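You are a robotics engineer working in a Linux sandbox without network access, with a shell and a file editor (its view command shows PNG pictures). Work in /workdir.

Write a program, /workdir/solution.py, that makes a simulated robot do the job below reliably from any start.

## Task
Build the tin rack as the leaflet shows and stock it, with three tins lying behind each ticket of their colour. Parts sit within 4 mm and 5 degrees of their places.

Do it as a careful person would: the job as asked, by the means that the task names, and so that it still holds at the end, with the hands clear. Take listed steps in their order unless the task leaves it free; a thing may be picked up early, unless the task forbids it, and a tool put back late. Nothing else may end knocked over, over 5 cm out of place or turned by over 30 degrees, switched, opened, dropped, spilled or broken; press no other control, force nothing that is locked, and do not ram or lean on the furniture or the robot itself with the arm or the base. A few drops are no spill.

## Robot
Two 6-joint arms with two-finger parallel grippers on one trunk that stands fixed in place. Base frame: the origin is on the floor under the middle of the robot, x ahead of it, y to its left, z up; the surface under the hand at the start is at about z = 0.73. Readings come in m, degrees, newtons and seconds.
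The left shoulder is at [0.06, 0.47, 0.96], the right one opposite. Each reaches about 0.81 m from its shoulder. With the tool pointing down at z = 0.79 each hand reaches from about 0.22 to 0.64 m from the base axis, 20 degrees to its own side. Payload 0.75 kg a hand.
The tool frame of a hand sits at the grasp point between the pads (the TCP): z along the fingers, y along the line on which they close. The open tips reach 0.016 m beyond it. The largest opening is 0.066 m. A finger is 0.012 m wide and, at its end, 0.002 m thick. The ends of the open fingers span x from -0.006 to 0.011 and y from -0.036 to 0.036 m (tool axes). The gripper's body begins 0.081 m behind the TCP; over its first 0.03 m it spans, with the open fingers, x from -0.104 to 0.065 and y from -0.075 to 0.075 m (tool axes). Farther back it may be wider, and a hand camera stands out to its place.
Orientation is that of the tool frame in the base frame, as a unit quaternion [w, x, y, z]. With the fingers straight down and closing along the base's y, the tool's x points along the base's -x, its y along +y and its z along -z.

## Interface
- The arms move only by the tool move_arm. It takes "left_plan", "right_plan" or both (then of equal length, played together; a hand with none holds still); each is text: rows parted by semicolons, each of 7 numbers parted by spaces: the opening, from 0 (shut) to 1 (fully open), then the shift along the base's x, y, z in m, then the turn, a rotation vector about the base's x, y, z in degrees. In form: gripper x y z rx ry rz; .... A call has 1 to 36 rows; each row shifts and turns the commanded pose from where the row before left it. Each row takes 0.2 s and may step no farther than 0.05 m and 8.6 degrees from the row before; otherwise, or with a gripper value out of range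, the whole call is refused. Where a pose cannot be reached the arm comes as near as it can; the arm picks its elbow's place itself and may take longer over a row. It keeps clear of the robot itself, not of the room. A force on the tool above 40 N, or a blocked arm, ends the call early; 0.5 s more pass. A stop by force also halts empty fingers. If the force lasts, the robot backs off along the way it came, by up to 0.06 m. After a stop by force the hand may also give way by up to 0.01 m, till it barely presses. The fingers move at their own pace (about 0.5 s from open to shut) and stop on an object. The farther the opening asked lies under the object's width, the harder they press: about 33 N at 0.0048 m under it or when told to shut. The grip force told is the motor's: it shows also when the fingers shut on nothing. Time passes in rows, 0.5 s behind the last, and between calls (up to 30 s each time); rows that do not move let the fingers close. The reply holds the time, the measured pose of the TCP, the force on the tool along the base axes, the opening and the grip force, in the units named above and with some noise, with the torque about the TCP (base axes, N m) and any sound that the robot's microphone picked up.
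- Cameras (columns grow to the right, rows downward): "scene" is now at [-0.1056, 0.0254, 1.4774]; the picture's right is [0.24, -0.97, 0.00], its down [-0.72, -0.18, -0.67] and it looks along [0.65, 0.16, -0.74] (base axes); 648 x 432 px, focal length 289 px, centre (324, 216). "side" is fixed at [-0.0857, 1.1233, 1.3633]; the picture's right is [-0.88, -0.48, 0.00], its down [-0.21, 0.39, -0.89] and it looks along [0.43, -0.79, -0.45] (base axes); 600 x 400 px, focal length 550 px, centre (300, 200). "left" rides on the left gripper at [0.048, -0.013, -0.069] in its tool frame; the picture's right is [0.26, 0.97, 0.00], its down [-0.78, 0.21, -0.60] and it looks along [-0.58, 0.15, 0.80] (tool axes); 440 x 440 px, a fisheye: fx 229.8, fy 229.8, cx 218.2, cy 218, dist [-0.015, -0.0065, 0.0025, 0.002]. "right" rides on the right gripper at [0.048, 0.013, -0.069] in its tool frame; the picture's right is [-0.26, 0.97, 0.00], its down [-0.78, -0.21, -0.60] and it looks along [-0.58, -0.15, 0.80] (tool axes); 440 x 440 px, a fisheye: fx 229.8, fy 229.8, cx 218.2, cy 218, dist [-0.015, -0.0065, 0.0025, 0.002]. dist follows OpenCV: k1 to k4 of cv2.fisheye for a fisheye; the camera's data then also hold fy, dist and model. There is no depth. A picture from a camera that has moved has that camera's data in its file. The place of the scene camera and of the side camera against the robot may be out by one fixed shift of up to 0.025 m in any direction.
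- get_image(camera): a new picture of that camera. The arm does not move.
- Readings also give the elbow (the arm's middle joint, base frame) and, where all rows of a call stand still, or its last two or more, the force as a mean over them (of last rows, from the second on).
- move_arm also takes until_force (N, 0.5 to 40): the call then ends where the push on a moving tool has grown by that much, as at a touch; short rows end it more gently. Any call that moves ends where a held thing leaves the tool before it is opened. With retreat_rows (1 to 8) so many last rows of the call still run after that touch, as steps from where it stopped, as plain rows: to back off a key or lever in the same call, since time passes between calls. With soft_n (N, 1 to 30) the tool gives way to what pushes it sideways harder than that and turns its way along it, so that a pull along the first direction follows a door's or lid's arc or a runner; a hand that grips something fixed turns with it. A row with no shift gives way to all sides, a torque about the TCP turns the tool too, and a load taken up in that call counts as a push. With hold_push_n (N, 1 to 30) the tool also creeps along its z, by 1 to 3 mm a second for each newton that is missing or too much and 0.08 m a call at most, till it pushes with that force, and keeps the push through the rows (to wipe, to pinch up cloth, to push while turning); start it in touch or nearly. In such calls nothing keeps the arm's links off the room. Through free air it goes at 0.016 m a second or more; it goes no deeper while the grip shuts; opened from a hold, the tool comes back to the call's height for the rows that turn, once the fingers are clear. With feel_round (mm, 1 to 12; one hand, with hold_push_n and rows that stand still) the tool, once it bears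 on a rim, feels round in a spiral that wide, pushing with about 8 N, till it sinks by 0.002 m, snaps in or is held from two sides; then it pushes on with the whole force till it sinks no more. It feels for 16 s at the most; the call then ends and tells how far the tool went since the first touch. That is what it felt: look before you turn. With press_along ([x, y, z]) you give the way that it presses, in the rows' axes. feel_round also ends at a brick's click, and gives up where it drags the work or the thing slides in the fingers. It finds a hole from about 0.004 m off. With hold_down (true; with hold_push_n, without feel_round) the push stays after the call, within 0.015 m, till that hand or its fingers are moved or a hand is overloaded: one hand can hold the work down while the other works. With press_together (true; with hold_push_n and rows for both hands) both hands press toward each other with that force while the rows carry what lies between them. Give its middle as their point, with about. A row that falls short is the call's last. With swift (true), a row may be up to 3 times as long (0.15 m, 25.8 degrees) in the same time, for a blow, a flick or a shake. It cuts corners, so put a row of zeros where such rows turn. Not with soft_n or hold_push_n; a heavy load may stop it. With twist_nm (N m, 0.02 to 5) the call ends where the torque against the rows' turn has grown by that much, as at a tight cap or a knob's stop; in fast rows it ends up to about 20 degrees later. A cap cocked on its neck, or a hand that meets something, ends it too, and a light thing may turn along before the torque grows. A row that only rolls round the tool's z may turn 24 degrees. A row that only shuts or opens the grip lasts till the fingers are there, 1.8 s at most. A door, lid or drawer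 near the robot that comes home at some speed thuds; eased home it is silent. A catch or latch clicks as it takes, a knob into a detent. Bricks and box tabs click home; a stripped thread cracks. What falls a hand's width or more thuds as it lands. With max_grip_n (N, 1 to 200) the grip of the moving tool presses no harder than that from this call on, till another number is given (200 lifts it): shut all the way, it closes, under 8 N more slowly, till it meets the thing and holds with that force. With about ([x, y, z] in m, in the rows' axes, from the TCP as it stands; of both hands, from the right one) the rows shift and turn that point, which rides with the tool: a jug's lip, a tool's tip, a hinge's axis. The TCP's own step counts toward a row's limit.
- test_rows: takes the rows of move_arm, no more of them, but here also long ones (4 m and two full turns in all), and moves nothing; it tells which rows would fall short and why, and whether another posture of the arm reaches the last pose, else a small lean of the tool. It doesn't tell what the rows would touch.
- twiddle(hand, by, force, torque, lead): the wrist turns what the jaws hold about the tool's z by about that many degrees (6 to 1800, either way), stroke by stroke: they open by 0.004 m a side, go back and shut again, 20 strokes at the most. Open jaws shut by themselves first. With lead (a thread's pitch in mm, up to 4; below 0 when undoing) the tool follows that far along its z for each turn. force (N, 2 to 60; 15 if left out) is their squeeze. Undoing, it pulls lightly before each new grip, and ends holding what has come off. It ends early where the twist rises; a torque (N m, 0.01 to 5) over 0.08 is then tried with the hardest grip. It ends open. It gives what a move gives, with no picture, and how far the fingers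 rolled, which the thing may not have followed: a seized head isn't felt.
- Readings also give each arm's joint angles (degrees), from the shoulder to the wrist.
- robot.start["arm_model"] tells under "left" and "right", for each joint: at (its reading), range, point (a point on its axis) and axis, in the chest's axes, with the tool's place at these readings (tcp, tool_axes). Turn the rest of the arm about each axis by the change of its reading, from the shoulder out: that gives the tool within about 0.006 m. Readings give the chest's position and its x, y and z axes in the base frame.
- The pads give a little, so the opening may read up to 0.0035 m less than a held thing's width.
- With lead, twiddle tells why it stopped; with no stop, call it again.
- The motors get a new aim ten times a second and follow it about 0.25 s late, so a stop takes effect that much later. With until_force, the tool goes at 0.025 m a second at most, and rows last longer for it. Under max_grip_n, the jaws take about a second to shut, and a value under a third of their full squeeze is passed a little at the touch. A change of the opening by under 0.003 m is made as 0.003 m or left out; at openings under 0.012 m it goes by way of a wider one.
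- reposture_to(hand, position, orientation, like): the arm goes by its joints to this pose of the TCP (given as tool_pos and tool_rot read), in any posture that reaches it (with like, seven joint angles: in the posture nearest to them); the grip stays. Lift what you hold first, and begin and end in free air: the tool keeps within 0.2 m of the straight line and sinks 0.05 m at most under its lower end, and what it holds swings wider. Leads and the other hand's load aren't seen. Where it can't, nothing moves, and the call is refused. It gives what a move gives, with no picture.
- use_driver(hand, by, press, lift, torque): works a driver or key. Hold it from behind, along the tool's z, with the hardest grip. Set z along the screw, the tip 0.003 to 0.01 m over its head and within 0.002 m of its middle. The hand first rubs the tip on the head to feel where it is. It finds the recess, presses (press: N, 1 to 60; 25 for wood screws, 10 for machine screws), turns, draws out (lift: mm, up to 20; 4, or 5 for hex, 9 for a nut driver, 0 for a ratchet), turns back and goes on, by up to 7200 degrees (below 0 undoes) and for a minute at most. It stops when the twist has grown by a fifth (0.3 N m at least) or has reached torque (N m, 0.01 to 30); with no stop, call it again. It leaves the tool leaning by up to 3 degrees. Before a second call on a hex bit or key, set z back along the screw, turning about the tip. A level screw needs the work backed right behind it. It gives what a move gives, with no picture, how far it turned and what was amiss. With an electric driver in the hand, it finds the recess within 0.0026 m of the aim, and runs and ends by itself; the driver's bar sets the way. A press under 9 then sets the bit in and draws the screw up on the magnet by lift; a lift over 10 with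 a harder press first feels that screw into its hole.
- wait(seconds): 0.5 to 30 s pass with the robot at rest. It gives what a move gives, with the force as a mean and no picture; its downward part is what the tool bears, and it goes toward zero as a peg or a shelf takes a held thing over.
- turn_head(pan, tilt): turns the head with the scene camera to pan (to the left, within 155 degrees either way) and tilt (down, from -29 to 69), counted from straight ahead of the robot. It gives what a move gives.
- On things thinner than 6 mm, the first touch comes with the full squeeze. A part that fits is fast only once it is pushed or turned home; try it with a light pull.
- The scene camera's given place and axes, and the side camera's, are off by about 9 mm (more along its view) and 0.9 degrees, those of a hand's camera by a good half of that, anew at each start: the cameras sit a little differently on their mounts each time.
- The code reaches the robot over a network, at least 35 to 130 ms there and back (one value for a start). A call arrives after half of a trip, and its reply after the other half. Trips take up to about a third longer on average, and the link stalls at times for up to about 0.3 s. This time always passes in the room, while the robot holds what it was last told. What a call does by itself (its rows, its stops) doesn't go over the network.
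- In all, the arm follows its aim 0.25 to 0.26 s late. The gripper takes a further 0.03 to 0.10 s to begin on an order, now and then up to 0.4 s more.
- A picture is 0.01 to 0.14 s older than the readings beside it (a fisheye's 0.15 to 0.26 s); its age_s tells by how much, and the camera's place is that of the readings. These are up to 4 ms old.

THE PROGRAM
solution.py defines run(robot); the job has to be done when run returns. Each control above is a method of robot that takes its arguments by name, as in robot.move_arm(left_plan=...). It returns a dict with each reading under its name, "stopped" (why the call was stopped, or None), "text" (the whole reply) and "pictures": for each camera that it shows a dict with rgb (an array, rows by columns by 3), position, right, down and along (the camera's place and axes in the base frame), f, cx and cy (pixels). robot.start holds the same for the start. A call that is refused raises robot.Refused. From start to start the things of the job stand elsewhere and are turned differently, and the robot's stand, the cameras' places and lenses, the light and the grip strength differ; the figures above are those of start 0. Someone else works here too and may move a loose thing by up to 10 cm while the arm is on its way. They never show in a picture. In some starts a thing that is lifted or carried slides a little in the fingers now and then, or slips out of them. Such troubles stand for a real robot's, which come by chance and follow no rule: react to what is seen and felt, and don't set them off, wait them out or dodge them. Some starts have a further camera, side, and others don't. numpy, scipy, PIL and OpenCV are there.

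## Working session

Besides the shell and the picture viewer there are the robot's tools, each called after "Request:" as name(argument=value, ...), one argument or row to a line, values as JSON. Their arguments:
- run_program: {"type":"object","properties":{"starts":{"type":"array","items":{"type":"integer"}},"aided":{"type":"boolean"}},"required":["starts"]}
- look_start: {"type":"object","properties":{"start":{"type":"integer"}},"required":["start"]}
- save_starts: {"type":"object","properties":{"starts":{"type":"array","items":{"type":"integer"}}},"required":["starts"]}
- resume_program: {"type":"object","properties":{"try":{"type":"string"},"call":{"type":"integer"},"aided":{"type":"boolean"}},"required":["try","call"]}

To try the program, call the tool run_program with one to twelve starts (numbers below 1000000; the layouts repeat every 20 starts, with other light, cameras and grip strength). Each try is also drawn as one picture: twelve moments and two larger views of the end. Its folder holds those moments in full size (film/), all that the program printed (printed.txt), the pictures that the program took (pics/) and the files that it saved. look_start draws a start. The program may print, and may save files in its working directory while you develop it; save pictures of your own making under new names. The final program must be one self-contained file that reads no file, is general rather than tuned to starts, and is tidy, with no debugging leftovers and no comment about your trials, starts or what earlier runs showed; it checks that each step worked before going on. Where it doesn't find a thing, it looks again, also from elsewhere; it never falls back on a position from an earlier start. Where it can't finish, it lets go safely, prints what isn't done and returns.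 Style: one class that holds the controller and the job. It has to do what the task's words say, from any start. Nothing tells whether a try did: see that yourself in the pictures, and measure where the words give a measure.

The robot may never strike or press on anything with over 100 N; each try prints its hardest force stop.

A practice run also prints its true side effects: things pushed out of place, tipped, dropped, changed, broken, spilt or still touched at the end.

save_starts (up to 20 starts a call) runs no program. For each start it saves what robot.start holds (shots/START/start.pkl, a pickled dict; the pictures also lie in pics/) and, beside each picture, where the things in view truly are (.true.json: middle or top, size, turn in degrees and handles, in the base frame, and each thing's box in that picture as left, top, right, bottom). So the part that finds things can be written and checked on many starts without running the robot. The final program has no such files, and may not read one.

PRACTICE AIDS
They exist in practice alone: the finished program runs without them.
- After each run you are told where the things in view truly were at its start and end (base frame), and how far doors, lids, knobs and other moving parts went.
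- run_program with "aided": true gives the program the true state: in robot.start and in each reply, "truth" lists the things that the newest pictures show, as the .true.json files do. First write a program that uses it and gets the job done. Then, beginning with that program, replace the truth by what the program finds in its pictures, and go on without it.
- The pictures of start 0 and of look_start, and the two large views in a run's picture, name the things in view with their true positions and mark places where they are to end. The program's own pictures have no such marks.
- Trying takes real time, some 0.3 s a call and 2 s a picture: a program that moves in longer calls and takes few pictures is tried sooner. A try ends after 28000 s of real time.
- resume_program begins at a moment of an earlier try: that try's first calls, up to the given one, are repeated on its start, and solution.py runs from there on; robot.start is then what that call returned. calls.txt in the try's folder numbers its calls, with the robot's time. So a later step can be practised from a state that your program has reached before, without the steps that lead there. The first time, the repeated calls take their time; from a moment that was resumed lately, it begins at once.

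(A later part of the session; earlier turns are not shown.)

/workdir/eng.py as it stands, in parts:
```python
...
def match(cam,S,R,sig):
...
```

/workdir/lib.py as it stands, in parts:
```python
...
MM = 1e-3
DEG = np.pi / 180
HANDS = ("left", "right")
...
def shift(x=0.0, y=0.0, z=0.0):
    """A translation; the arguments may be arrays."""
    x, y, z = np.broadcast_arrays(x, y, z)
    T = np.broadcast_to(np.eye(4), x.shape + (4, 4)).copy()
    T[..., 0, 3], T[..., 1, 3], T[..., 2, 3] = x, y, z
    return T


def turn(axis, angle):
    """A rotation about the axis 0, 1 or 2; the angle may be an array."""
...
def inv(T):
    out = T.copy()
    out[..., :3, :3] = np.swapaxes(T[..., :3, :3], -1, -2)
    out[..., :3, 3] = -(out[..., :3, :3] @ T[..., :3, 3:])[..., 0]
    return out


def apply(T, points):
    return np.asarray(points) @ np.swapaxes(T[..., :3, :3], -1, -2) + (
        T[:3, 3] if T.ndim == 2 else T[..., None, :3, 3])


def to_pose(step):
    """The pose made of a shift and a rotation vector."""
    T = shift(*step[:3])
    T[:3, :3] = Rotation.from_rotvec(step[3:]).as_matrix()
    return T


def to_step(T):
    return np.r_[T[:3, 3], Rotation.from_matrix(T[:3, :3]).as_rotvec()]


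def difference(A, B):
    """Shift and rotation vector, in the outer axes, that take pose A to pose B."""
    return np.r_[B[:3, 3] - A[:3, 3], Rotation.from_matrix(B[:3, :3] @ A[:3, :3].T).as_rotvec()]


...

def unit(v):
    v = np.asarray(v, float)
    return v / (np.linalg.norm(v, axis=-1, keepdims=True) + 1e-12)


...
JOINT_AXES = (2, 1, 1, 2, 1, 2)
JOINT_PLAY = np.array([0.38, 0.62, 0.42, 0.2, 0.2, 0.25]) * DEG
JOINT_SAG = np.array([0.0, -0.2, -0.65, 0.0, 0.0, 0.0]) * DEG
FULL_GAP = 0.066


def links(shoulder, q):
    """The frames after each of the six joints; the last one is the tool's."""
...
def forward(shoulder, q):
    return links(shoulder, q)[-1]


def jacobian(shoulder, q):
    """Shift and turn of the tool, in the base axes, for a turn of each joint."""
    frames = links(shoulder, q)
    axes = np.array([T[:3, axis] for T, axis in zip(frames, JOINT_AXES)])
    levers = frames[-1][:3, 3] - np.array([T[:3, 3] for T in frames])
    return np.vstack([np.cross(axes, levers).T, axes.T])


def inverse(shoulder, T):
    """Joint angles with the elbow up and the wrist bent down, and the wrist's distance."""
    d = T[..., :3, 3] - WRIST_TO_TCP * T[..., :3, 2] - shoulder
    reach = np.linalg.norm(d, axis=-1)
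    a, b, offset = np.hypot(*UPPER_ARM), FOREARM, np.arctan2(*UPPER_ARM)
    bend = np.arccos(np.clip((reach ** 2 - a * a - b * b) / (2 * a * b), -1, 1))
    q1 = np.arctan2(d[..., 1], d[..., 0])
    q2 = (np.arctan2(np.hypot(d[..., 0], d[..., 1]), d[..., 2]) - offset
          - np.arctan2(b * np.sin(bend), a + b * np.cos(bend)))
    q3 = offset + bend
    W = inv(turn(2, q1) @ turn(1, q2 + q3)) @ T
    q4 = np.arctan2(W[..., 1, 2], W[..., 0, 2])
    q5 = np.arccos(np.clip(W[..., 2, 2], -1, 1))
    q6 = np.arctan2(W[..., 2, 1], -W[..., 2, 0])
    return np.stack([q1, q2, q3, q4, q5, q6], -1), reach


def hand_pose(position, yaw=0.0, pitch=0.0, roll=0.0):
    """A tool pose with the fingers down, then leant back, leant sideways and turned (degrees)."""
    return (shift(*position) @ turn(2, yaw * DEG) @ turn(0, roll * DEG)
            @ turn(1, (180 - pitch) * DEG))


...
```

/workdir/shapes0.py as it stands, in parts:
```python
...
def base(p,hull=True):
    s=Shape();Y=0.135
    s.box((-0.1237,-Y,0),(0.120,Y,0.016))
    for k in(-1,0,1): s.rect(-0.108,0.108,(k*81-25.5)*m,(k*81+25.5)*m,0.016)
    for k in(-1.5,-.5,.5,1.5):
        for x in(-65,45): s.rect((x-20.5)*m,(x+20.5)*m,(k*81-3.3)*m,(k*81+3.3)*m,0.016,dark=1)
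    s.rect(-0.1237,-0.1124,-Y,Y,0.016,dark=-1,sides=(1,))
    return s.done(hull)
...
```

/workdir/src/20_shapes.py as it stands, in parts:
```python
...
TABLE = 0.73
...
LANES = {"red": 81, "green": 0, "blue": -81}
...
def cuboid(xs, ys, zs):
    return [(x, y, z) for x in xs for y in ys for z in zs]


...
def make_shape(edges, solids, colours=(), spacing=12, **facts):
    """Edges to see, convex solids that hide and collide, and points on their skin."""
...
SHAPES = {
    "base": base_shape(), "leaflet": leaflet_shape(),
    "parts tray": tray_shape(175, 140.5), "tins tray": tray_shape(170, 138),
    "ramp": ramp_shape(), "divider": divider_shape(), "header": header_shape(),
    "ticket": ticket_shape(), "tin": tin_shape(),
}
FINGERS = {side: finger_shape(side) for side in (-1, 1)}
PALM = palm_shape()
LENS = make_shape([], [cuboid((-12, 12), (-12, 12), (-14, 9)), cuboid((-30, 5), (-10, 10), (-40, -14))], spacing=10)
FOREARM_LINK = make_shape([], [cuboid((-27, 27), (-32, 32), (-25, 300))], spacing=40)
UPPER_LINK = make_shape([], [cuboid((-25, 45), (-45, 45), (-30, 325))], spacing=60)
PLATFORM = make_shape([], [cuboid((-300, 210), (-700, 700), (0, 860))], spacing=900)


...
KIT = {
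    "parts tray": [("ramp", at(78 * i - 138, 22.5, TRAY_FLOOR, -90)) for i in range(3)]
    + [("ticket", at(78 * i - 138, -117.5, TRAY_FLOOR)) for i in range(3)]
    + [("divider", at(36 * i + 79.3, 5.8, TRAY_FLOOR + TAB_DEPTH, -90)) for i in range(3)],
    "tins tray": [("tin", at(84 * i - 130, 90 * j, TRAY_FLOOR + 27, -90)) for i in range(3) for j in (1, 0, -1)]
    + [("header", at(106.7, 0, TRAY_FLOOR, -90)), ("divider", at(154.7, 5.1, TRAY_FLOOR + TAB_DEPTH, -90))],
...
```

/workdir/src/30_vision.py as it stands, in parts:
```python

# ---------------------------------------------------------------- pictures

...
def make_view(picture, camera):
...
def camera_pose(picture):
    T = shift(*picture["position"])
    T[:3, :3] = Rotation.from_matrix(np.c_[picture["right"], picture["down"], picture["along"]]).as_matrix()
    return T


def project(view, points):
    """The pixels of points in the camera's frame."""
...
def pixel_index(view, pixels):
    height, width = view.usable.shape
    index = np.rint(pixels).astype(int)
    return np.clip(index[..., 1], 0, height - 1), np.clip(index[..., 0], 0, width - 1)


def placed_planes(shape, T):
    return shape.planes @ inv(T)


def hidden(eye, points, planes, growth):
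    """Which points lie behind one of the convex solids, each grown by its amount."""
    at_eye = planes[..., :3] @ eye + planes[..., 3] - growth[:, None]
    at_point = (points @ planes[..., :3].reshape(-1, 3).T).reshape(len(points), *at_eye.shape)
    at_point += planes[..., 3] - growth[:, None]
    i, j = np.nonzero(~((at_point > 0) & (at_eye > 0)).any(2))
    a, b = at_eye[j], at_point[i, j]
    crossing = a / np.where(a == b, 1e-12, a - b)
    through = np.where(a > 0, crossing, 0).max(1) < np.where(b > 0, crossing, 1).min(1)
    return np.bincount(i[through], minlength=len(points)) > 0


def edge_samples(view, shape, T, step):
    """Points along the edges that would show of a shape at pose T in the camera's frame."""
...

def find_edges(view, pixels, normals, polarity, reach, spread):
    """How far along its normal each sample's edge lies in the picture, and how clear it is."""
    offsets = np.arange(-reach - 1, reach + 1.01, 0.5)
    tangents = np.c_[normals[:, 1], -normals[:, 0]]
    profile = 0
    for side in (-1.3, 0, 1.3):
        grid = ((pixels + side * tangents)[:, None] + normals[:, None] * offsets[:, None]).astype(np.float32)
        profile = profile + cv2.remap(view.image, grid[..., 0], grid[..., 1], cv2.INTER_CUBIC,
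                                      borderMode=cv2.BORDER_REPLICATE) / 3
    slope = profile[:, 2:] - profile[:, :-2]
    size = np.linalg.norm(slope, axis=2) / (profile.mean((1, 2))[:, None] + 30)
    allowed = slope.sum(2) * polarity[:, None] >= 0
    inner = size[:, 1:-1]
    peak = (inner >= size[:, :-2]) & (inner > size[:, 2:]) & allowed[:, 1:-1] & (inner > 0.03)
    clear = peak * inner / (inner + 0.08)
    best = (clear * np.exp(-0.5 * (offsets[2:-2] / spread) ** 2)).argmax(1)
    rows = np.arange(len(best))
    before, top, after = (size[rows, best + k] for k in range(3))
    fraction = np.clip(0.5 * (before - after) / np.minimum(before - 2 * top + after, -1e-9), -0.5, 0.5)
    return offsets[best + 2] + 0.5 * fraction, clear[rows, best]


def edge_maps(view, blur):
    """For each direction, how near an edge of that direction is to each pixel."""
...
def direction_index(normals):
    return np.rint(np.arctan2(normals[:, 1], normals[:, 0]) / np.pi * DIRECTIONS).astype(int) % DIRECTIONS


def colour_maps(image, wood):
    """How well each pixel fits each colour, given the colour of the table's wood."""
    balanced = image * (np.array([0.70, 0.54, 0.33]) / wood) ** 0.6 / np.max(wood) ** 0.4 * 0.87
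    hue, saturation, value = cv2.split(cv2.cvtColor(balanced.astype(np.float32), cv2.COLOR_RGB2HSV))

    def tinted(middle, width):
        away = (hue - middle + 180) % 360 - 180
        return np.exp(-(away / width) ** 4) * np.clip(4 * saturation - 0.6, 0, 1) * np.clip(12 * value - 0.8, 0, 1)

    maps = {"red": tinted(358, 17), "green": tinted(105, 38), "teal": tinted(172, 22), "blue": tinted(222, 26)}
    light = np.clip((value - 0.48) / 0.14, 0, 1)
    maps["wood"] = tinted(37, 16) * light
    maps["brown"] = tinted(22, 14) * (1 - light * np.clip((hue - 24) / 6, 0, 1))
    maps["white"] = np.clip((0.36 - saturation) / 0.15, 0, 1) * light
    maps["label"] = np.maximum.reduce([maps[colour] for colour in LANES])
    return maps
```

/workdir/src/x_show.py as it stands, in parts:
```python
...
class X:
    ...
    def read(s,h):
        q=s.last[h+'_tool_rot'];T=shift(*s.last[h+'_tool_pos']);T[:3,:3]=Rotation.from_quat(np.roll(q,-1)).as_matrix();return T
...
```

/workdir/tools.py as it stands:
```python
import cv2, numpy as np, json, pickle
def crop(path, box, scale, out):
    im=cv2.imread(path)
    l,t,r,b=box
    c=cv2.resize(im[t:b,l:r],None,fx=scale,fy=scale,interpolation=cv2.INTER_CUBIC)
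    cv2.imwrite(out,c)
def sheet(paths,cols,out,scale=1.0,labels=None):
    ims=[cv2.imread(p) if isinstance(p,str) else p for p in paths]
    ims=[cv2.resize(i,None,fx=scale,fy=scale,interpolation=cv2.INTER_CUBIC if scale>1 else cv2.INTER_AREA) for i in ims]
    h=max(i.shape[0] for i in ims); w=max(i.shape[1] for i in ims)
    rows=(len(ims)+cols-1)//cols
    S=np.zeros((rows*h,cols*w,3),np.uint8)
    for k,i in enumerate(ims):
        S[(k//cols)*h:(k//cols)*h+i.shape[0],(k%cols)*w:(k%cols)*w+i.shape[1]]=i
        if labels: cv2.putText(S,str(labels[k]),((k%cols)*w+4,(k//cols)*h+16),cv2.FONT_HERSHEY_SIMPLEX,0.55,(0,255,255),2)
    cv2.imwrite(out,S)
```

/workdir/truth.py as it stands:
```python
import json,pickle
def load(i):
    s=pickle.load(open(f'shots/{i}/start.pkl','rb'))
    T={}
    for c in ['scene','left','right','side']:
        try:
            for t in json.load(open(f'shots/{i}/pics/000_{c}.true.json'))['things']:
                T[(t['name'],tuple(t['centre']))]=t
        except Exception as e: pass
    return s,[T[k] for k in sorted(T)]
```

```bash
cd /workdir && python - <<'E'
import re
s=open('src/10_geometry.py').read()
s=s.replace('''JOINT_PLAY = np.array([0.38, 0.62, 0.42, 0.2, 0.2, 0.25]) * DEG
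JOINT_SAG = np.array([0.0, -0.2, -0.65, 0.0, 0.0, 0.0]) * DEG
FULL_GAP = 0.066
''','''JOINT_LOW = np.array([-170, -100, 24, -165, 10, -170]) * DEG
JOINT_HIGH = np.array([170, 69, 172, 165, 122, 170]) * DEG
REAL_JOINTS = [0, 1, 3, 4, 5, 6]
FULL_GAP = 0.066
PAD = np.array([3, 0, 10]) * MM

# How far a joint trails its command: by friction on a short and on a long way, and by
# weight for each metre of lever.
SHORT_PLAY = np.array([0.30, 0.66, 0.33, 0.08, 0.04, 0.22]) * DEG
LONG_PLAY = np.array([0.37, 0.72, 0.48, 0.38, 0.17, 0.52]) * DEG
SAG = np.array([0, 2.6, 1.8, 5.0, 2.0, 0]) * DEG
''')
s=s.replace('''def unit(v):''','''def adjoint(T):
    """Takes a small shift and turn from the frame T to the outer frame."""
    A = np.kron(np.eye(2), T[:3, :3])
    A[:3, 3:] = np.cross(T[:3, 3], T[:3, :3].T).T
    return A


def unit(v):''')
s=s.replace('''def hand_pose(''','''def sag(shoulder, q):
    """What a command must add to the joint angles to make up for the arm's weight."""
    J = jacobian(shoulder, q)
    to_middle = -0.11 * forward(shoulder, q)[:3, 2]
    return SAG * (J[2] + np.cross(J[3:].T, to_middle)[:, 2])


def hand_pose(''')
open('src/10_geometry.py','w').write(s)
s=open('src/30_vision.py').read()
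s=s.replace('''    maps["wood"] = tinted(37, 16) * light
    maps["brown"] = tinted(22, 14) * (1 - light * np.clip((hue - 24) / 6, 0, 1))
''','''    maps["brown"] = tinted(22, 14) * (1 - light * np.clip((hue - 25) / 6, 0, 1))
    maps["wood"] = tinted(37, 16) * light * (1 - maps["brown"])
''')
s=s.replace('''def placed_planes(shape, T):
    return shape.planes @ inv(T)


''','')
s=s.replace('''def hidden(eye, points, planes, growth):
    """Which points lie behind one of the convex solids, each grown by its amount."""
''','''def hidden(eye, points, planes, growth):
    """Which points lie behind one of the convex solids, each grown by its amount."""
    if not len(points):
        return np.zeros(0, bool)
''')
s+='''

# ---------------------------------------------------------------- collisions

NEAR = 0.03


def solids(things):
    """The convex solids of (name, shape, pose) triples, with their bounding boxes."""
    middles = np.vstack([apply(T, shape.bounds.mean(1)) for _, shape, T in things])
    halves = np.vstack([np.ptp(shape.bounds, axis=1) / 2 @ abs(T[:3, :3]).T for _, shape, T in things])
    return SimpleNamespace(
        planes=np.vstack([shape.planes @ inv(T) for _, shape, T in things]),
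        names=np.array([name for name, shape, _ in things for _ in shape.planes]),
        low=middles - halves - NEAR, high=middles + halves + NEAR)


def skin(things):
    return np.vstack([apply(T, shape.skin) for _, shape, T in things])


def clearance(points, obstacles):
    """The least distance from the points to the solids, up to NEAR; below zero inside them."""
    near = np.nonzero(((obstacles.low < points.max(0)) & (obstacles.high > points.min(0))).all(1))[0]
    i, j = np.nonzero(((points[:, None] > obstacles.low[near]) & (points[:, None] < obstacles.high[near])).all(2))
    planes = obstacles.planes[near[j]]
    return (np.einsum("nkc,nc->nk", planes[..., :3], points[i]) + planes[..., 3]).max(1).min(initial=NEAR)
'''
open('src/30_vision.py','w').write(s)
s=open('src/20_shapes.py').read()
s=s.replace('''PLATFORM = make_shape([], [cuboid((-300, 210), (-700, 700), (0, 860))], spacing=900)
''','''ROOM = make_shape([], [cuboid((-300, 190), (-900, 900), (0, 840)), cuboid((0, 1500), (-1500, 1500), (0, 730))],
                  spacing=5000)
''')
open('src/20_shapes.py','w').write(s)
E
cat > src/40_estimate.py <<'E'


# ---------------------------------------------------------------- the controller and the job

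def spread(shifts, turns):
    """Six standard deviations, from mm and degrees."""
    return np.r_[np.broadcast_to(shifts, 3) * MM, np.broadcast_to(turns, 3) * DEG]


ARM_ERROR = np.array([1.0, 1.5, 1.5, 2.2, 2.2, 2.5]) * DEG
ARM_DRIFT = spread(0.9, 0.25)


class RackBuilder:
    """Keeps one Kalman filter over the arms' errors and all things' poses, and does the job by it."""

    def __init__(self, robot):
        self.robot = robot
        self.reply = robot.start
        self.random = np.random.default_rng(0)
        self.covariance = np.zeros((0, 0))
        self.frames, self.arms, self.things = {}, {}, {}
        self.seated = {}
        self.head = camera_pose(robot.start["pictures"]["scene"])
        self.add_frame("scene camera", "head", np.eye(4), spread(14, 0.7))
        for hand in HANDS:
            self.add_arm(hand)

    # ------------------------------------------------------------ the estimate

    def add_states(self, deviations):
        size = len(self.covariance)
        self.covariance = np.pad(self.covariance, (0, 6))
        self.covariance[size:, size:] = np.diag(deviations ** 2)
        return slice(size, size + 6)

    def add_frame(self, name, parent, local, deviations):
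        self.frames[name] = SimpleNamespace(parent=parent, local=local, index=self.add_states(deviations))

    def add_thing(self, name, kind, parent, local, deviations):
        self.add_frame(name, parent, local, deviations)
        self.things[name] = SimpleNamespace(kind=kind, shape=SHAPES[kind], votes=dict.fromkeys(LANES, 0.0),
                                            doubtful=False)

    def add_arm(self, hand):
        start = self.robot.start
        model = start["arm_model"][hand]
        shoulder = np.array(model["point"][1]) + start["chest position"]
        angles = inverse(shoulder, self.read_pose(hand))[0]
        signs = np.sign(np.sum(jacobian(shoulder, angles)[3:].T * np.array(model["axis"])[REAL_JOINTS], 1))
        mount = inv(self.read_pose(hand)) @ camera_pose(start["pictures"][hand])
        self.arms[hand] = SimpleNamespace(
            shoulder=shoulder, signs=signs, mount=mount, angles=angles, command=angles.copy(), trim=np.zeros(6),
            error=np.zeros(6), index=self.add_states(ARM_ERROR), opening=FULL_GAP, gap=FULL_GAP, held=None)
        self.add_frame(hand, hand + " arm", np.eye(4), ARM_DRIFT)
        self.add_frame(hand + " camera", hand, mount, spread(3.5, 0.35))

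    def pose(self, name):
        if name is None:
            return np.eye(4)
        if name == "head":
            return self.head
        if name.endswith(" arm"):
            hand = name.split()[0]
            return forward(self.arms[hand].shoulder, self.joints(hand))
        return self.pose(self.frames[name].parent) @ self.frames[name].local

    def joints(self, hand):
        return self.arms[hand].angles + self.arms[hand].error

    def sensitivity(self, name):
        """How a frame moves, about the base's origin, with each state of the filter."""
        if name in self.frames:
            J = self.sensitivity(self.frames[name].parent)
            J[:, self.frames[name].index] = adjoint(self.pose(name))
            return J
        J = np.zeros((6, len(self.covariance)))
        if name and name.endswith(" arm"):
            hand = name.split()[0]
            arm = self.arms[hand]
            J[:, arm.index] = adjoint(shift(*self.pose(name)[:3, 3])) @ jacobian(arm.shoulder, self.joints(hand))
        return J

    def uncertainty(self, name, against):
        """The standard deviations of one frame against another, in its own axes."""
        J = adjoint(inv(self.pose(name))) @ (self.sensitivity(name) - self.sensitivity(against))
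        return np.sqrt(np.diag(J @ self.covariance @ J.T))

    def remember(self):
        return ({name: frame.local for name, frame in self.frames.items()},
                {hand: arm.error for hand, arm in self.arms.items()})

    def correct(self, memory, change):
        """Sets the estimate to a remembered one, changed by a vector of the filter's states."""
        steps = change.reshape(-1, 6)
        moves = shift(*steps[:, :3].T)
        moves[:, :3, :3] = Rotation.from_rotvec(steps[:, 3:]).as_matrix()
        for name, frame in self.frames.items():
            frame.local = memory[0][name] @ moves[frame.index.start // 6]
        for hand, arm in self.arms.items():
            arm.error = memory[1][hand] + change[arm.index]

    def loosen(self, name, deviations, pivot=(0, 0, 0)):
        """Admits that a frame may have shifted, and turned about a point of its own."""
        A, index = adjoint(shift(*pivot)), self.frames[name].index
        self.covariance[index, index] += A @ np.diag(deviations ** 2) @ A.T

    def fade(self, name, share):
        index = self.frames[name].index
        self.covariance[index] *= share
        self.covariance[:, index] *= share

    def hang(self, name, parent, local, deviations, pivot=(0, 0, 0)):
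        """Makes a thing ride on another frame from now on."""
        self.frames[name].parent, self.frames[name].local = parent, local
        self.fade(name, 0)
        self.loosen(name, deviations, pivot)

    def read_pose(self, hand):
        T = shift(*self.reply[hand + "_tool_pos"])
        T[:3, :3] = Rotation.from_quat(np.roll(self.reply[hand + "_tool_rot"], -1)).as_matrix()
        return T

    def refine_angles(self, hand, tool, precision):
        """Sharpens the coarse joint readings by a reading of the tool's pose."""
        arm = self.arms[hand]
        J = jacobian(arm.shoulder, arm.angles) / precision[:, None]
        miss = difference(forward(arm.shoulder, arm.angles), tool) / precision
        arm.angles = arm.angles + np.linalg.solve(J.T @ J + np.eye(6) / (0.05 * DEG) ** 2, J.T @ miss)

    def take_reply(self, reply):
        """Reads the arms; what is known of a hand's own drift fades as it moves."""
        self.reply = reply
        for hand, arm in self.arms.items():
            before = arm.angles
            arm.angles = np.array(reply[hand + "_joint angles"])[REAL_JOINTS] * DEG * arm.signs
            arm.gap = reply[hand + "_finger_gap"]
            self.refine_angles(hand, self.read_pose(hand), spread(0.1, 0.07))
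            way = np.linalg.norm(arm.angles - before)
            if way > 0.3 * DEG:
                share = 0.97 * np.exp(-way / (90 * DEG))
                self.frames[hand].local = to_pose(share * to_step(self.frames[hand].local))
                self.fade(hand, share)
                self.loosen(hand, ARM_DRIFT * np.sqrt(1 - share ** 2))

    def hand_pieces(self, hand, tool, gap):
        """The two fingers, the palm and the lens of a hand, as (name, shape, pose)."""
        lens = shift(*self.frames[hand + " camera"].local[:3, 3])
        pieces = [("finger", FINGERS[side], tool @ shift(y=side * gap / 2)) for side in (-1, 1)]
        return pieces + [("palm", PALM, tool), (hand + " lens", LENS, tool @ lens)]

    def arm_pieces(self, hand, joints=None, gap=None):
        arm = self.arms[hand]
        frames = links(arm.shoulder, self.joints(hand) if joints is None else joints)
        tool = frames[5] @ self.frames[hand].local
        return self.hand_pieces(hand, tool, arm.gap if gap is None else gap) + [
            ("arm", FOREARM_LINK, frames[2]), ("arm", UPPER_LINK, frames[1])]

    def thing_pieces(self, without=()):
        return [(name, thing.shape, self.pose(name)) for name, thing in self.things.items() if name not in without]

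    def colour(self, name):
        votes = self.things[name].votes
        return max(votes, key=votes.get)
E
cat > src/50_look.py <<'E'

    # ------------------------------------------------------------ looking

    def take_picture(self, camera):
        picture = self.robot.get_image(camera=camera)["pictures"][camera]
        if camera in HANDS:
            self.refine_angles(camera, camera_pose(picture) @ inv(self.arms[camera].mount), spread(0.1, 0.02))
        else:
            self.head = camera_pose(picture)
        return make_view(picture, camera + " camera")

    def screens(self, camera):
        """All that can hide something from a camera."""
        own_lens = camera.replace("camera", "lens")
        pieces = self.thing_pieces() + self.arm_pieces("left") + self.arm_pieces("right")
        screens = solids([piece for piece in pieces if piece[0] != own_lens])
        robot = 8 * MM if camera == "scene camera" else 1.5 * MM
        growth = {"finger": robot, "base": -0.4 * MM, "leaflet": 5 * MM}
        screens.growth = np.array([growth.get(name, 0.6 * MM if name in self.things else 3 * robot)
                                   for name in screens.names])
        return screens

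    def in_sight(self, eye, name, points, screens):
        """Which points of a thing, given in the base frame, nothing hides from the eye."""
        if not len(points):
            return np.zeros(0, bool)
        low, high = np.minimum(points.min(0), eye), np.maximum(points.max(0), eye)
        near = ((screens.low + NEAR / 2 < high) & (screens.high - NEAR / 2 > low)).all(1) | (screens.names == name)
        growth = np.where(screens.names == name, -0.4 * MM, screens.growth)
        return ~hidden(eye, points, screens.planes[near], growth[near])

    def sample(self, view, names, step):
        """The things' visible edge points, and how their pixels move with the filter's states."""
        camera, screens = self.pose(view.camera), self.screens(view.camera)
        to_camera, camera_moves = inv(camera), self.sensitivity(view.camera)
        rows = []
        for number, name in enumerate(names):
            T = self.pose(name)
            points, normals, polarity, groups = edge_samples(view, self.things[name].shape, to_camera @ T, step)
            keep = self.in_sight(camera[:3, 3], name, apply(T, points), screens)
            points = apply(T, points[keep])
            local = apply(to_camera, points)
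            pixels = project(view, local)
            slope = np.stack([(project(view, local + 1e-5 * axis) - pixels) / 1e-5 for axis in camera[:3, :3]], -1)
            motion = np.concatenate([slope, np.cross(points[:, None], slope)], -1)
            rows.append((pixels, normals[keep], polarity[keep], groups[keep] + 1000 * number,
                         np.linalg.norm(local, axis=1), motion @ (self.sensitivity(name) - camera_moves)))
        fields = ("pixels", "normals", "polarity", "groups", "distance", "motion")
        return SimpleNamespace(**{field: np.concatenate(column) for field, column in zip(fields, zip(*rows))})

    def fit_roughly(self, view, names, memory):
        """Searches the likely changes of the estimate for the one that lays most edges on the picture's."""
        change = np.zeros(len(self.covariance))
        found = self.sample(view, names, 9)
        if len(found.pixels) < 6:
            return change
        values, vectors = np.linalg.eigh(self.covariance)
        root = vectors * np.sqrt(np.maximum(values, 0))
        moves = (found.motion @ root).reshape(-1, len(change)) / np.sqrt(len(found.pixels))
        power, modes = np.linalg.eigh(moves.T @ moves)
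        blur = min(np.sqrt(power.sum()) / 2.2, 9)
        if blur < 0.6:
            return change
        count = min(10, np.sum(power > 0.1))
        basis, best, scatter = root @ modes[:, -count:], np.zeros(count), np.eye(count) * 1.2
        for level in [b for b in (8, 5, 3, 2) if b < 1.3 * blur] + [1.2]:
            pick = self.random.permutation(len(found.pixels))[:300]
            maps, directions = edge_maps(view, level), direction_index(found.normals[pick])
            slope, origin = (found.motion[pick] @ basis).reshape(-1, count), best
            for _ in range(3 if level == 1.2 else 2):
                tries = best + self.random.standard_normal((1200, count)) @ scatter.T
                pixels = found.pixels[pick] + ((tries - origin) @ slope.T).reshape(len(tries), -1, 2)
                scores = maps[(directions, *pixel_index(view, pixels))].mean(1) - 0.004 * (tries ** 2).sum(1)
                elite = tries[np.argsort(-scores)[:40]]
                best = elite.mean(0)
                scatter = np.linalg.cholesky(1.5 * np.atleast_2d(np.cov(elite.T)) + 1e-3 * np.eye(count))
            change = basis @ best
            self.correct(memory, change)
            if level > 2:
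                found = self.sample(view, names, 9)
                if len(found.pixels) < 6:
                    break
        return change

    def fit_finely(self, view, names, memory, change):
        """An iterated Kalman update by the edges found near the expected ones."""
        size = len(change)
        for reaches in (((4, 1.8), (3, 1.3)), ((2, 1.0), (2, 0.8), (2, 0.8))):
            found, origin = self.sample(view, names, 5), change
            if not len(found.pixels):
                return change, self.covariance, {name: (0, 0.0) for name in names}
            slope = np.einsum("ni,nij->nj", found.normals, found.motion)
            groups, member = np.unique(found.groups, return_inverse=True)
            members = np.equal.outer(np.arange(len(groups)), member).astype(float)
            shared = members @ (0.25 ** 2 + (0.3 * MM * view.focal / found.distance) ** 2) / members.sum(1)
            for reach, width in reaches:
                pixels = found.pixels + found.motion @ (change - origin)
                offsets, clear = find_edges(view, pixels, found.normals, found.polarity, reach, width)
                weights = 3 * clear / (1 + (offsets / (0.7 * width)) ** 2) ** 2
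                rows = np.c_[slope, offsets + slope @ change]
                sums = members @ (rows * weights[:, None])
                normal = (rows.T * weights) @ rows - (sums.T / (members @ weights + 1 / shared)) @ sums
                covariance = np.linalg.solve(np.eye(size) + self.covariance @ normal[:-1, :-1], self.covariance)
                change = covariance @ normal[:-1, -1]
            self.correct(memory, change)
        hits, owner = (clear > 0) & (abs(offsets) < 0.9), found.groups // 1000
        matches = {name: (int(np.sum(owner == k)), hits[owner == k].sum() / max(np.sum(owner == k), 1))
                   for k, name in enumerate(names)}
        return change, (covariance + covariance.T) / 2, matches

    def fit(self, view, names):
        """Corrects the estimate by those things that match the picture; tells each one's match."""
        memory = self.remember()
        change = self.fit_roughly(view, names, memory)
        change, covariance, matches = self.fit_finely(view, names, memory, change)
        good = [name for name in names if matches[name][0] >= 6 and matches[name][1] >= GOOD_MATCH]
        if good and any(matches[name][0] >= 12 for name in names if name not in good):
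            change, covariance, _ = self.fit_finely(view, good, memory, change)
        if sum(matches[name][0] for name in good) >= 12:
            self.covariance = covariance
        else:
            self.correct(memory, 0 * change)
        return matches

    def read_colours(self, view, name):
        """The share of a tin's or ticket's visible label that has each colour."""
        camera = self.pose(view.camera)
        points = apply(self.pose(name), self.things[name].shape.spots)
        index = pixel_index(view, project(view, apply(inv(camera), points)))
        keep = view.usable[index] & self.in_sight(camera[:3, 3], name, points, self.screens(view.camera))
        if keep.sum() < 3:
            return dict.fromkeys(LANES, 0.0)
        maps = colour_maps(view.image[index][None, keep], np.array([160.0, 123, 76]))
        return {colour: float(maps[colour].mean()) for colour in LANES}

    def look(self, camera, *single):
        """Takes a picture and corrects the estimate by it. Doubtful things are fitted one by one."""
        view = self.take_picture(camera)
        self.study(view, single)
        return view

    def study(self, view, single=()):
        to_camera = inv(self.pose(view.camera))
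        held = [arm.held for arm in self.arms.values()]
        steady = []
        for name, thing in self.things.items():
            place = (to_camera @ self.pose(name))[:3, 3]
            if name not in (*single, *held, "leaflet") and not thing.doubtful and (
                    view.dist is None or (np.linalg.norm(place) < 0.48 and place[2] > -0.06)):
                steady.append(name)
        view.matches = self.fit(view, steady) if steady else {}
        for name in single:
            view.matches.update(self.fit(view, [name]))
        for name, (count, share) in view.matches.items():
            thing = self.things[name]
            if thing.kind in ("tin", "ticket") and count >= 6 and share >= GOOD_MATCH:
                for colour, amount in self.read_colours(view, name).items():
                    thing.votes[colour] += amount

    def search_table(self, view, members, xs, ys, yaws):
        """The place on the table where a group of (shape, pose) shows its colours best, and how well."""
        camera = self.pose(view.camera)
        ground = np.array(cuboid(np.linspace(0.3, 0.7, 20), np.linspace(-0.4, 0.4, 30), [TABLE]))
        red, green, blue = view.image[pixel_index(view, project(view, apply(inv(camera), ground)))].T
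        wooden = (red > 1.05 * green) & (green > 1.1 * blue) & (green > 0.68 * red)
        if wooden.sum() < 30:
            return None, 0.0
        maps = colour_maps(view.image, np.median(np.c_[red, green, blue][wooden], 0))
        points = np.vstack([apply(T, shape.spots) for shape, T in members])
        colours = np.concatenate([shape.colours for shape, _ in members])
        screens = solids([("", shape, T) for shape, T in members])
        middle = np.array([np.mean(xs), np.mean(ys), TABLE])
        keep = ~hidden(camera[:3, 3] - middle, points, screens.planes, np.full(len(screens.planes), -3.5 * MM))
        places = np.array(cuboid(xs, ys, [TABLE]))
        best = (None, 0.0)
        for yaw in yaws:
            scores = []
            for colour in set(colours[keep]):
                turned = apply(turn(2, yaw * DEG), points[keep & (colours == colour)])
                turned = turned[::len(turned) // 60 + 1]
                index = pixel_index(view, project(view, apply(inv(camera), places[:, None] + turned)))
                scores.append((maps[colour] * view.usable)[index].mean(1) + 0.02)
            scores = np.exp(np.log(scores).mean(0))
            if scores.max() > best[1]:
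                best = (shift(*places[scores.argmax()]) @ turn(2, yaw * DEG), scores.max())
        return best

    def find_on_table(self, view, name):
        members = [(SHAPES[name], np.eye(4))] + [(SHAPES[kind], T) for kind, T in KIT.get(name, ())]
        xs = np.arange(0.55, 1.0, 0.012) if name == "leaflet" else np.arange(0.33, 0.72, 0.012)
        T, score = self.search_table(view, members, xs, np.arange(-0.6, 0.6, 0.012), range(-24, 25, 6))
        if T is not None:
            close = np.arange(-0.018, 0.019, 0.003)
            yaw = np.arctan2(T[1, 0], T[0, 0]) / DEG
            T, score = self.search_table(view, members, T[0, 3] + close, T[1, 3] + close, yaw + np.arange(-6, 7, 1.5))
        return T, score

    def tie_to_scene_camera(self, name):
        """Gives a thing found in the scene picture that camera's error, along its line of sight."""
        T, eye = self.pose(name), self.pose("scene camera")[:3, 3]
        ray = T[:3, 3] - eye
        onto_table = np.eye(3) - np.outer(ray / ray[2], (0, 0, 1))
        moves = (adjoint(shift(*-T[:3, 3])) @ self.sensitivity("scene camera"))[:3]
        F, start = np.eye(len(self.covariance)), self.frames[name].index.start
        F[start:start + 3] += T[:3, :3].T @ onto_table @ moves
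        self.covariance = F @ self.covariance @ F.T

    def find_kit(self):
        """Finds the base, the trays and the leaflet with the scene camera, turning the head if need be."""
        for head in (None, (0, 50), (20, 45), (-20, 45)):
            if head:
                self.take_reply(self.robot.turn_head(pan=head[0], tilt=head[1]))
            view = self.take_picture("scene")
            for name in ("base", *KIT, "leaflet"):
                T, score = (None, 0) if name in self.things else self.find_on_table(view, name)
                if score > 0.45:
                    self.add_thing(name, name, None, T, spread((5, 5, 0.2), (0.03, 0.03, 1.5)))
                    self.tie_to_scene_camera(name)
                    for kind, local in KIT.get(name, ()):
                        self.add_thing(f"{kind} {len(self.things)}", kind, name, local,
                                       spread((1.0, 0.6, 0.3), (0.3, 0.2, 0.5)))
            if all(name in self.things for name in ("base", *KIT, "leaflet")):
                self.study(view)
                return
        if not all(name in self.things for name in ("base", *KIT)):
            raise RuntimeError("the base or a tray is not to be seen")
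E
sed -i 's/^ARM_DRIFT = spread(0.9, 0.25)/&\nGOOD_MATCH = 0.35/' src/40_estimate.py
cat src/[1-5]0*.py > lib.py
cat > dev.py <<'E'
import cv2,numpy as np,pickle
from lib import *
import lib
np.set_printoptions(linewidth=200,suppress=True,precision=2)
def overlay(b,view,scale=2,names=None,robot=False):
    im=cv2.resize(cv2.cvtColor(np.clip(view.image,0,255).astype(np.uint8),cv2.COLOR_RGB2BGR),None,fx=scale,fy=scale,interpolation=cv2.INTER_CUBIC)
    S=b.sample(view,names or list(b.things),3.5 if view.dist is not None else 2)
    if len(S.pixels):
      off,cl=find_edges(view,S.pixels,S.normals,S.polarity,2,0.8)
      for u,o,c in zip((S.pixels+0.5)*scale-0.5,off,cl):
        x,y=np.round(u).astype(int);im[y:y+1+(scale>1.2),x:x+1+(scale>1.2)]=(255,255,0) if c>0 and abs(o)<0.9 else (255,0,255)
    if robot:
        C=inv(b.pose(view.camera))
        for h in HANDS:
            P=apply(C,skin(b.arm_pieces(h)));P=P[P[:,2]>0.005]
            for u in (project(view,P)+0.5)*scale-0.5:
                if abs(u).max()<3000: cv2.circle(im,tuple(np.round(u).astype(int).tolist()),1,(0,255,0),-1)
    return cv2.rotate(im,cv2.ROTATE_180) if view.dist is not None else im
E
cat > t_scene.py <<'E'
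from dev import *
from truth import load
from tools import sheet
import time
ims=[]
for i in range(20):
    s,T=load(i)
    class Rb:
        start=s
        def get_image(camera): return s
        def turn_head(**k): raise SystemExit('head')
    b=RackBuilder(Rb);t=time.time();sc=[];f=b.find_on_table
    b.find_on_table=lambda v,n:(lambda r:(sc.append(round(float(r[1]),2)),r)[1])(f(v,n))
    st=b.study;V=[];b.study=lambda v:(V.append(v),st(v))
    try: b.find_kit()
    except SystemExit: print(i,'head',sc);continue
    B=[t_ for t_ in T if 'base' in t_['name']][0];r=min([t for t in T if t['name']=='ramp'],key=lambda t:t['centre'][0]);c=np.mean([t['centre'] for t in T if t['name'].endswith(' tin')],0)
    tins=[n for n in b.things if n.startswith('tin ')];m=V[0].matches
    print(i,sc,'%.1fs'%(time.time()-t),((b.pose('base')[:2,3]-B['centre'][:2])*1e3).round(),'%.1f'%(to_step(b.pose('base'))[5]/DEG-B['yaw']-90),((b.pose('ramp 2')[:2,3]-r['centre'][:2])*1e3).round(),((b.pose(tins[4])[:2,3]-c[:2])*1e3).round(),''.join(b.colour(n)[0] for n in b.things if b.things[n].kind in('tin','ticket')),'%.2f %.2f %.2f'%(m['base'][1],m['ramp 3'][1],m[tins[4]][1]),b.pose('leaflet')[:2,3]-B['centre'][:2])
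    if i in(0,6,13,16):
        u=project(V[0],apply(inv(b.pose('scene camera')),[B['centre']]))[0].astype(int)*2;ims.append(overlay(b,V[0],2,robot=True)[max(u[1]-330,0):u[1]+200,max(u[0]-420,0):u[0]+420])
sheet(ims,2,'v/a.png')
E
python t_scene.py
```

```text
0 [0.9, 0.6, 0.54, 0.76] 5.2s [-12.  17.] 0.7 [-18.  14.] [-10.  17.] rrrrbggrbrrr 0.98 0.95 0.80 [ 0.2  -0.06]
1 [0.87, 0.57, 0.55, 0.67] 6.8s [-0. 31.] 0.5 [-6. 28.] [ 3. 31.] rrrrbggrbgrr 0.93 0.91 0.86 [ 0.55 -0.05]
2 [0.85, 0.59, 0.54, 0.9] 5.6s [0. 8.] -0.0 [-0.  8.] [-2.  8.] rrrrbggrbrrr 0.97 1.00 0.83 [0.18 0.01]
3 [0.88, 0.52, 0.69, 0.73] 6.6s [-8.  5.] -0.4 [ -25. -598.] [-13.   6.] rrrrrrrrrrrr 0.97 0.39 1.00 [ 0.17 -0.1 ]
4 [0.81, 0.58, 0.5, 0.68] 6.7s [23.  9.] 0.3 [19.  8.] [22.  8.] rrrrbggrbrrr 0.95 0.94 0.86 [ 0.26 -0.01]
5 [0.81, 0.62, 0.54, 0.75] 6.6s [-1. 16.] 1.0 [-9. 14.] [ 1. 15.] rrrrbggrbgbr 0.95 0.91 1.00 [ 0.22 -0.02]
6 head [0.75, 0.43, 0.49, 0.89]
7 [0.82, 0.55, 0.51, 0.52] 3.7s [ 2. -4.] -0.4 [ 1. -5.] [ 0. -3.] rrrrbgrrbrrr 0.98 1.00 0.75 [ 0.35 -0.1 ]
8 [0.85, 0.6, 0.5, 0.86] 3.8s [11. -9.] -1.4 [17. -5.] [ 2. -6.] rrrrbggrbgbr 0.95 1.00 0.71 [0.19 0.03]
9 [0.95, 0.53, 0.58, 0.8] 3.6s [18. -3.] -0.8 [22. -1.] [12. -1.] rrrrbggrbrrr 0.96 0.92 0.86 [ 0.21 -0.  ]
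10 [0.77, 0.61, 0.61, 0.69] 3.6s [-24.   4.] 0.0 [-25.   5.] [-26.   5.] rrrrbggrbgbr 0.94 0.91 1.00 [ 0.49 -0.19]
11 [0.86, 0.58, 0.51, 0.74] 3.5s [17. 19.] -0.0 [16. 22.] [13. 21.] rrrrbgrrbrrr 0.91 0.97 0.80 [0.21 0.06]
12 head [0.84, 0.42, 0.55, 0.78]
13 [0.85, 0.46, 0.56, 0.79] 3.2s [ 2. -0.] 0.0 [  -8. -629.] [ 4. -1.] rrrrrrrrrrrr 0.98 0.70 0.67 [0.17 0.08]
14 [0.84, 0.55, 0.64, 0.75] 3.4s [15.  7.] 0.5 [14.  6.] [14.  7.] rrrrbggrbgbr 0.98 0.89 0.86 [ 0.2  -0.13]
15 [0.88, 0.54, 0.52, 0.69] 3.2s [-7. 16.] -0.1 [-11.  16.] [-7. 17.] rrrrbggrrgbr 0.96 0.96 0.71 [ 0.16 -0.11]
16 [0.89, 0.54, 0.49, 0.64] 3.3s [-15. -18.] -0.6 [-12. -16.] [-21. -17.] rrrrbggrbrrr 0.95 0.93 0.57 [ 0.17 -0.06]
17 [0.89, 0.57, 0.52, 0.83] 3.4s [-14.  -3.] -0.3 [-14.  -0.] [-18.  -3.] rrrrbggrbgbr 0.98 1.00 0.86 [ 0.15 -0.04]
18 head [0.87, 0.42, 0.58, 0.95]
19 [0.85, 0.53, 0.58, 0.72] 3.4s [-26.  13.] 0.9 [-30.  12.] [-25.  14.] rrrrbggrbgbr 0.95 0.90 1.00 [ 0.17 -0.01]
```

View /workdir/v/a.png

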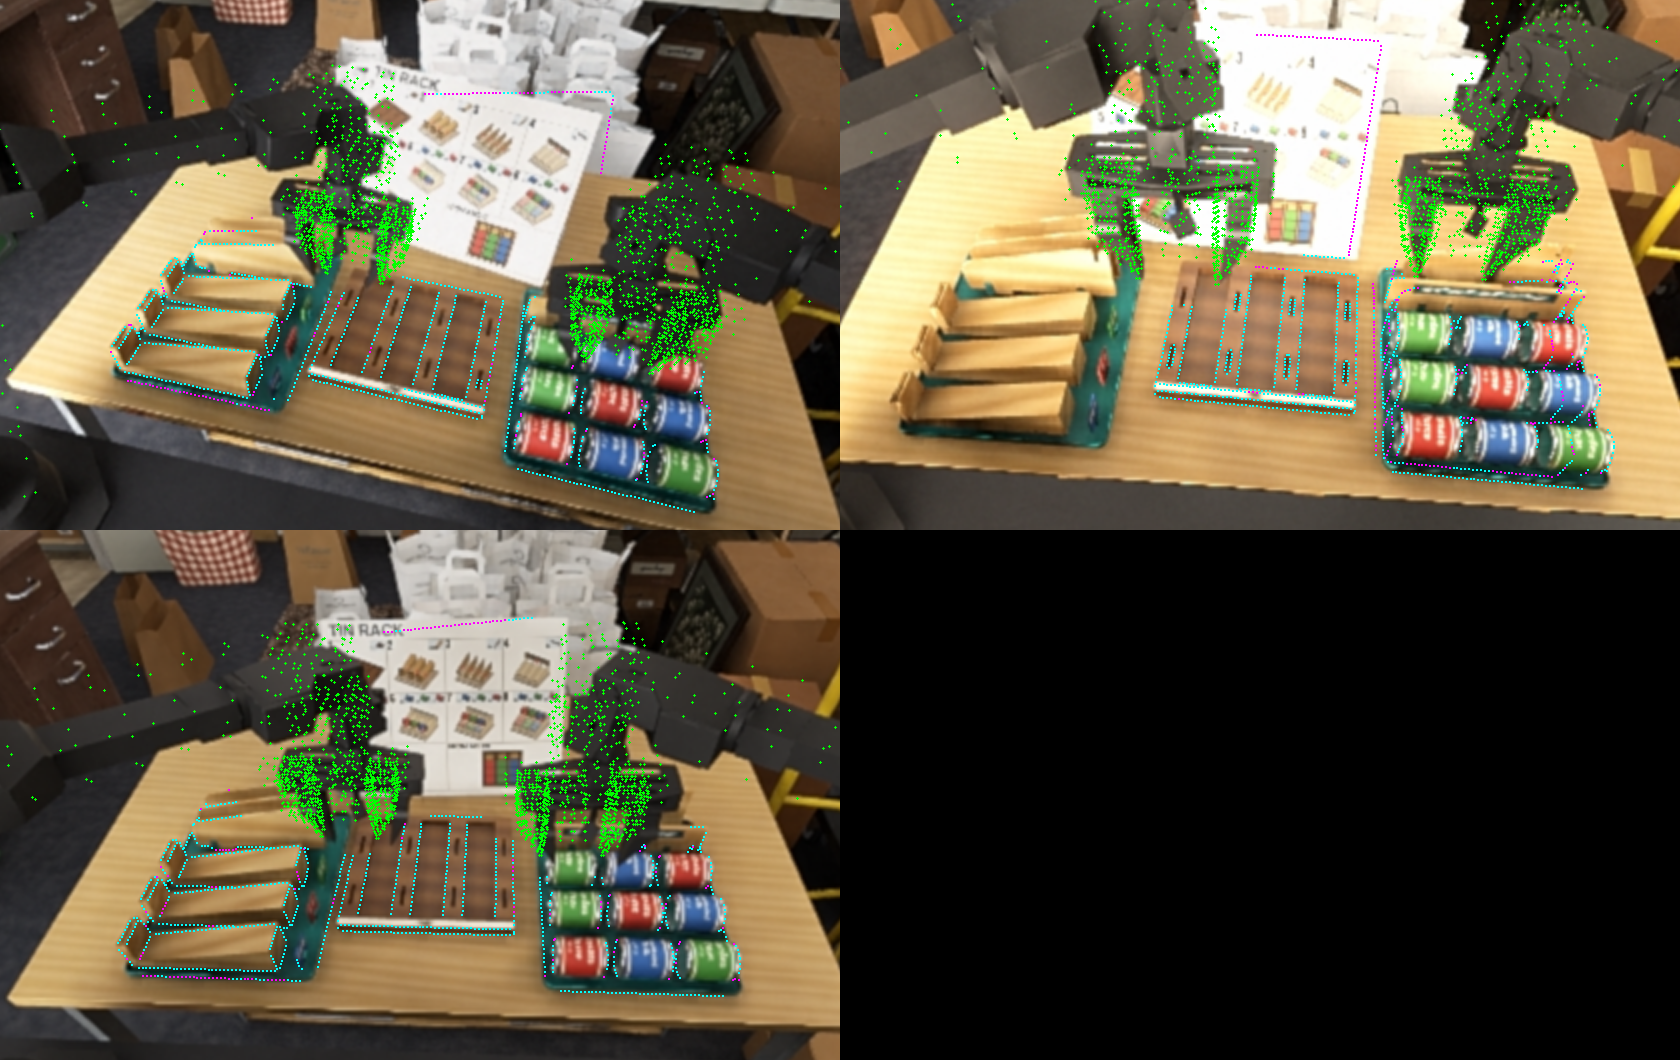

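```bash
cd /workdir && python - <<'E'
s=open('src/30_vision.py').read()
old=s[s.index('    profile = 0\n'):s.index('    clear = peak *')]
new='''    strips = []
    for side in (-1.3, 0, 1.3):
        grid = ((pixels + side * tangents)[:, None] + normals[:, None] * offsets[:, None]).astype(np.float32)
        strips.append(cv2.remap(view.image, grid[..., 0], grid[..., 1], cv2.INTER_CUBIC,
                                borderMode=cv2.BORDER_REPLICATE))
    profile = sum(strips) / 3
    level = profile.mean((1, 2))[:, None] + 30
    slope = profile[:, 2:] - profile[:, :-2]
    size = np.linalg.norm(slope, axis=2) / level
    sideways = np.linalg.norm(strips[2] - strips[0], axis=2)[:, 1:-1] / 2.6 / level
    allowed = (slope.sum(2) * polarity[:, None] >= 0) & (sideways < 0.45 * size) & (size > 0.03)
    inner = size[:, 1:-1]
    peak = (inner >= size[:, :-2]) & (inner > size[:, 2:]) & allowed[:, 1:-1]
'''
open('src/30_vision.py','w').write(s.replace(old,new))
s=open('src/50_look.py').read()
old=s[s.index('        points = np.vstack([apply(T, shape.spots)'):s.index('    def tie_to_scene')]
new='''        screens = solids([("", shape, T) for shape, T in members])
        eye = camera[:3, 3] - (np.mean(xs), np.mean(ys), TABLE)
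        patches = {}
        for shape, T in members:
            points = apply(T, shape.spots)
            covered = hidden(eye, points, screens.planes, np.full(len(screens.planes), -0.4 * MM))
            for point, colour in zip(points[~covered], np.array(shape.colours)[~covered]):
                patches.setdefault((id(shape), colour), []).append(point)
        places = np.array(cuboid(xs, ys, [TABLE]))
        best = (None, 0.0)
        for yaw in yaws:
            scores = []
            for (_, colour), points in patches.items():
                turned = apply(turn(2, yaw * DEG), points[::len(points) // 48 + 1])
                index = pixel_index(view, project(view, apply(inv(camera), places[:, None] + turned)))
                scores.append((maps[colour] * view.usable)[index].mean(1) + 0.1)
            scores = np.exp(np.average(np.log(scores), 0, [min(len(p), 48) for p in patches.values()])) - 0.1
            if scores.max() > best[1]:
                best = (shift(*places[scores.argmax()]) @ turn(2, yaw * DEG), scores.max())
        return best

    def find_on_table(self, view, name):
        """Searches the table for the base, a tray with what it holds, or the leaflet behind the base."""
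        members = [(SHAPES[name], np.eye(4))] + [(SHAPES[kind], T) for kind, T in KIT.get(name, ())]
        xs = np.arange(0.33, 0.72, 0.015)
        if name == "leaflet":
            xs = self.pose("base")[0, 3] + np.arange(0.13, 0.4, 0.015)
        close = np.arange(-0.018, 0.019, 0.004)
        best = (None, 0.0)
        for ys in np.split(np.arange(-40, 40) * 0.015, 4):
            T, score = self.search_table(view, members, xs, ys, range(-24, 25, 8))
            if score > 0.2:
                yaws = np.arctan2(T[1, 0], T[0, 0]) / DEG + np.arange(-8, 9, 2)
                best = max(best, self.search_table(view, members, T[0, 3] + close, T[1, 3] + close, yaws),
                           key=lambda found: found[1])
        return best

'''
s=s.replace(old,new)
s=s.replace('''                T, score = (None, 0) if name in self.things else self.find_on_table(view, name)
                if score > 0.45:''','''                if name in self.things or (name != "base" and "base" not in self.things):
                    continue
                T, score = self.find_on_table(view, name)
                if score > 0.5:''')
open('src/50_look.py','w').write(s)
E
cat src/[1-5]0*.py > lib.py; python t_scene.py
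```

```text
0 [0.84, 0.78, 0.6, 0.73] 7.2s [-11.  18.] 0.7 [-16.  15.] [-9. 18.] rrrrbggrrrrr 0.86 0.90 0.20 [ 0.22 -0.06]
1 [0.86, 0.72, 0.64, 0.6] 6.6s [ 0. 27.] -0.0 [-2. 26.] [ 0. 28.] rrrrbggrrgbr 0.88 0.83 0.71 [0.24 0.01]
2 [0.78, 0.78, 0.57, 0.88] 6.6s [0. 9.] 0.1 [-1.  8.] [-1.  8.] rrrrbggrbrrr 0.89 0.90 0.60 [0.17 0.  ]
3 [0.83, 0.81, 0.77, 0.66] 7.8s [-10.   3.] -0.4 [-8.  5.] [-15.   5.] rrrrbggrrgbr 0.92 0.86 0.57 [ 0.17 -0.05]
4 [0.72, 0.71, 0.6, 0.68] 6.7s [21.  4.] 0.1 [20.  4.] [19.  5.] rrrrbrgrbrrr 0.90 0.87 0.71 [0.25 0.02]
5 [0.73, 0.79, 0.56, 0.69] 6.9s [-7. 16.] 0.5 [-11.  15.] [-7. 16.] rrrrbrgrrgbr 0.92 0.78 0.57 [ 0.21 -0.02]
6 [0.7, 0.58, 0.57, 0.85] 7.8s [ 6. -0.] 0.6 [ 4. -1.] [6. 0.] rrrrrrgrrgbr 0.92 0.78 0.57 [ 0.19 -0.  ]
7 [0.77, 0.72, 0.54, 0.54] 6.8s [ 6. -8.] -0.2 [ 3. -9.] [ 9. -7.] rrrrbgrrbrrr 0.94 0.87 0.75 [ 0.36 -0.11]
8 [0.79, 0.71, 0.53, 0.85] 6.5s [ 10. -11.] -1.7 [18. -6.] [-0. -7.] rrrrbggrrgbr 0.87 0.87 0.57 [0.18 0.  ]
9 [0.9, 0.69, 0.62, 0.79] 6.6s [18. -1.] -0.9 [22.  2.] [13.  2.] rrrrbggrbrrr 0.96 0.81 0.57 [0.21 0.  ]
10 [0.67, 0.81, 0.69, 0.63] 6.2s [-17.  -2.] 0.1 [-19.  -0.] [-20.  -1.] rrrrbggrbgbr 0.87 0.84 0.43 [ 0.38 -0.15]
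11 [0.8, 0.73, 0.59, 0.72] 6.1s [15. 23.] 0.4 [13. 25.] [13. 25.] rrrrbgrrbrrr 0.83 0.91 0.60 [0.21 0.06]
12 [0.79, 0.62, 0.53, 0.77] 5.9s [-5. -6.] -0.8 [-2. -6.] [-10.  -4.] rrrrbrgrbrrr 0.83 0.89 0.43 [0.19 0.02]
13 [0.77, 0.65, 0.64, 0.74] 7.0s [2. 7.] 0.2 [-0.  5.] [2. 7.] rrrrbggrrgbr 0.94 0.82 0.43 [0.17 0.09]
14 [0.79, 0.74, 0.75, 0.74] 6.6s [15.  7.] 0.4 [14.  7.] [13.  8.] rrrrbggrbgbr 0.93 0.80 0.71 [ 0.2  -0.13]
15 [0.79, 0.67, 0.59, 0.68] 6.0s [-9. 24.] -0.6 [-10.  13.] [-11.  14.] rrrrbggrbgbr 0.59 0.90 0.71 [ 0.3  -0.06]
16 [0.86, 0.73, 0.53, 0.62] 4.5s [-16. -10.] -0.2 [-15. -10.] [-21. -11.] rrrrbggrbrrr 0.90 0.82 0.43 [ 0.17 -0.05]
17 [0.83, 0.76, 0.62, 0.8] 4.4s [-11.  -4.] -0.3 [-11.  -1.] [-16.  -5.] rrrrrggrrgbr 0.90 0.88 0.71 [ 0.15 -0.03]
18 [0.82, 0.74, 0.63, 0.92] 4.3s [8. 4.] -0.8 [10.  4.] [2. 4.] rrrrbrgrbgbr 0.92 0.83 0.57 [ 0.25 -0.03]
19 [0.78, 0.74, 0.57, 0.69] 4.4s [-26.  17.] 1.1 [-31.  15.] [-24.  18.] rrrrbggrrrbr 0.91 0.85 0.71 [ 0.17 -0.07]
```

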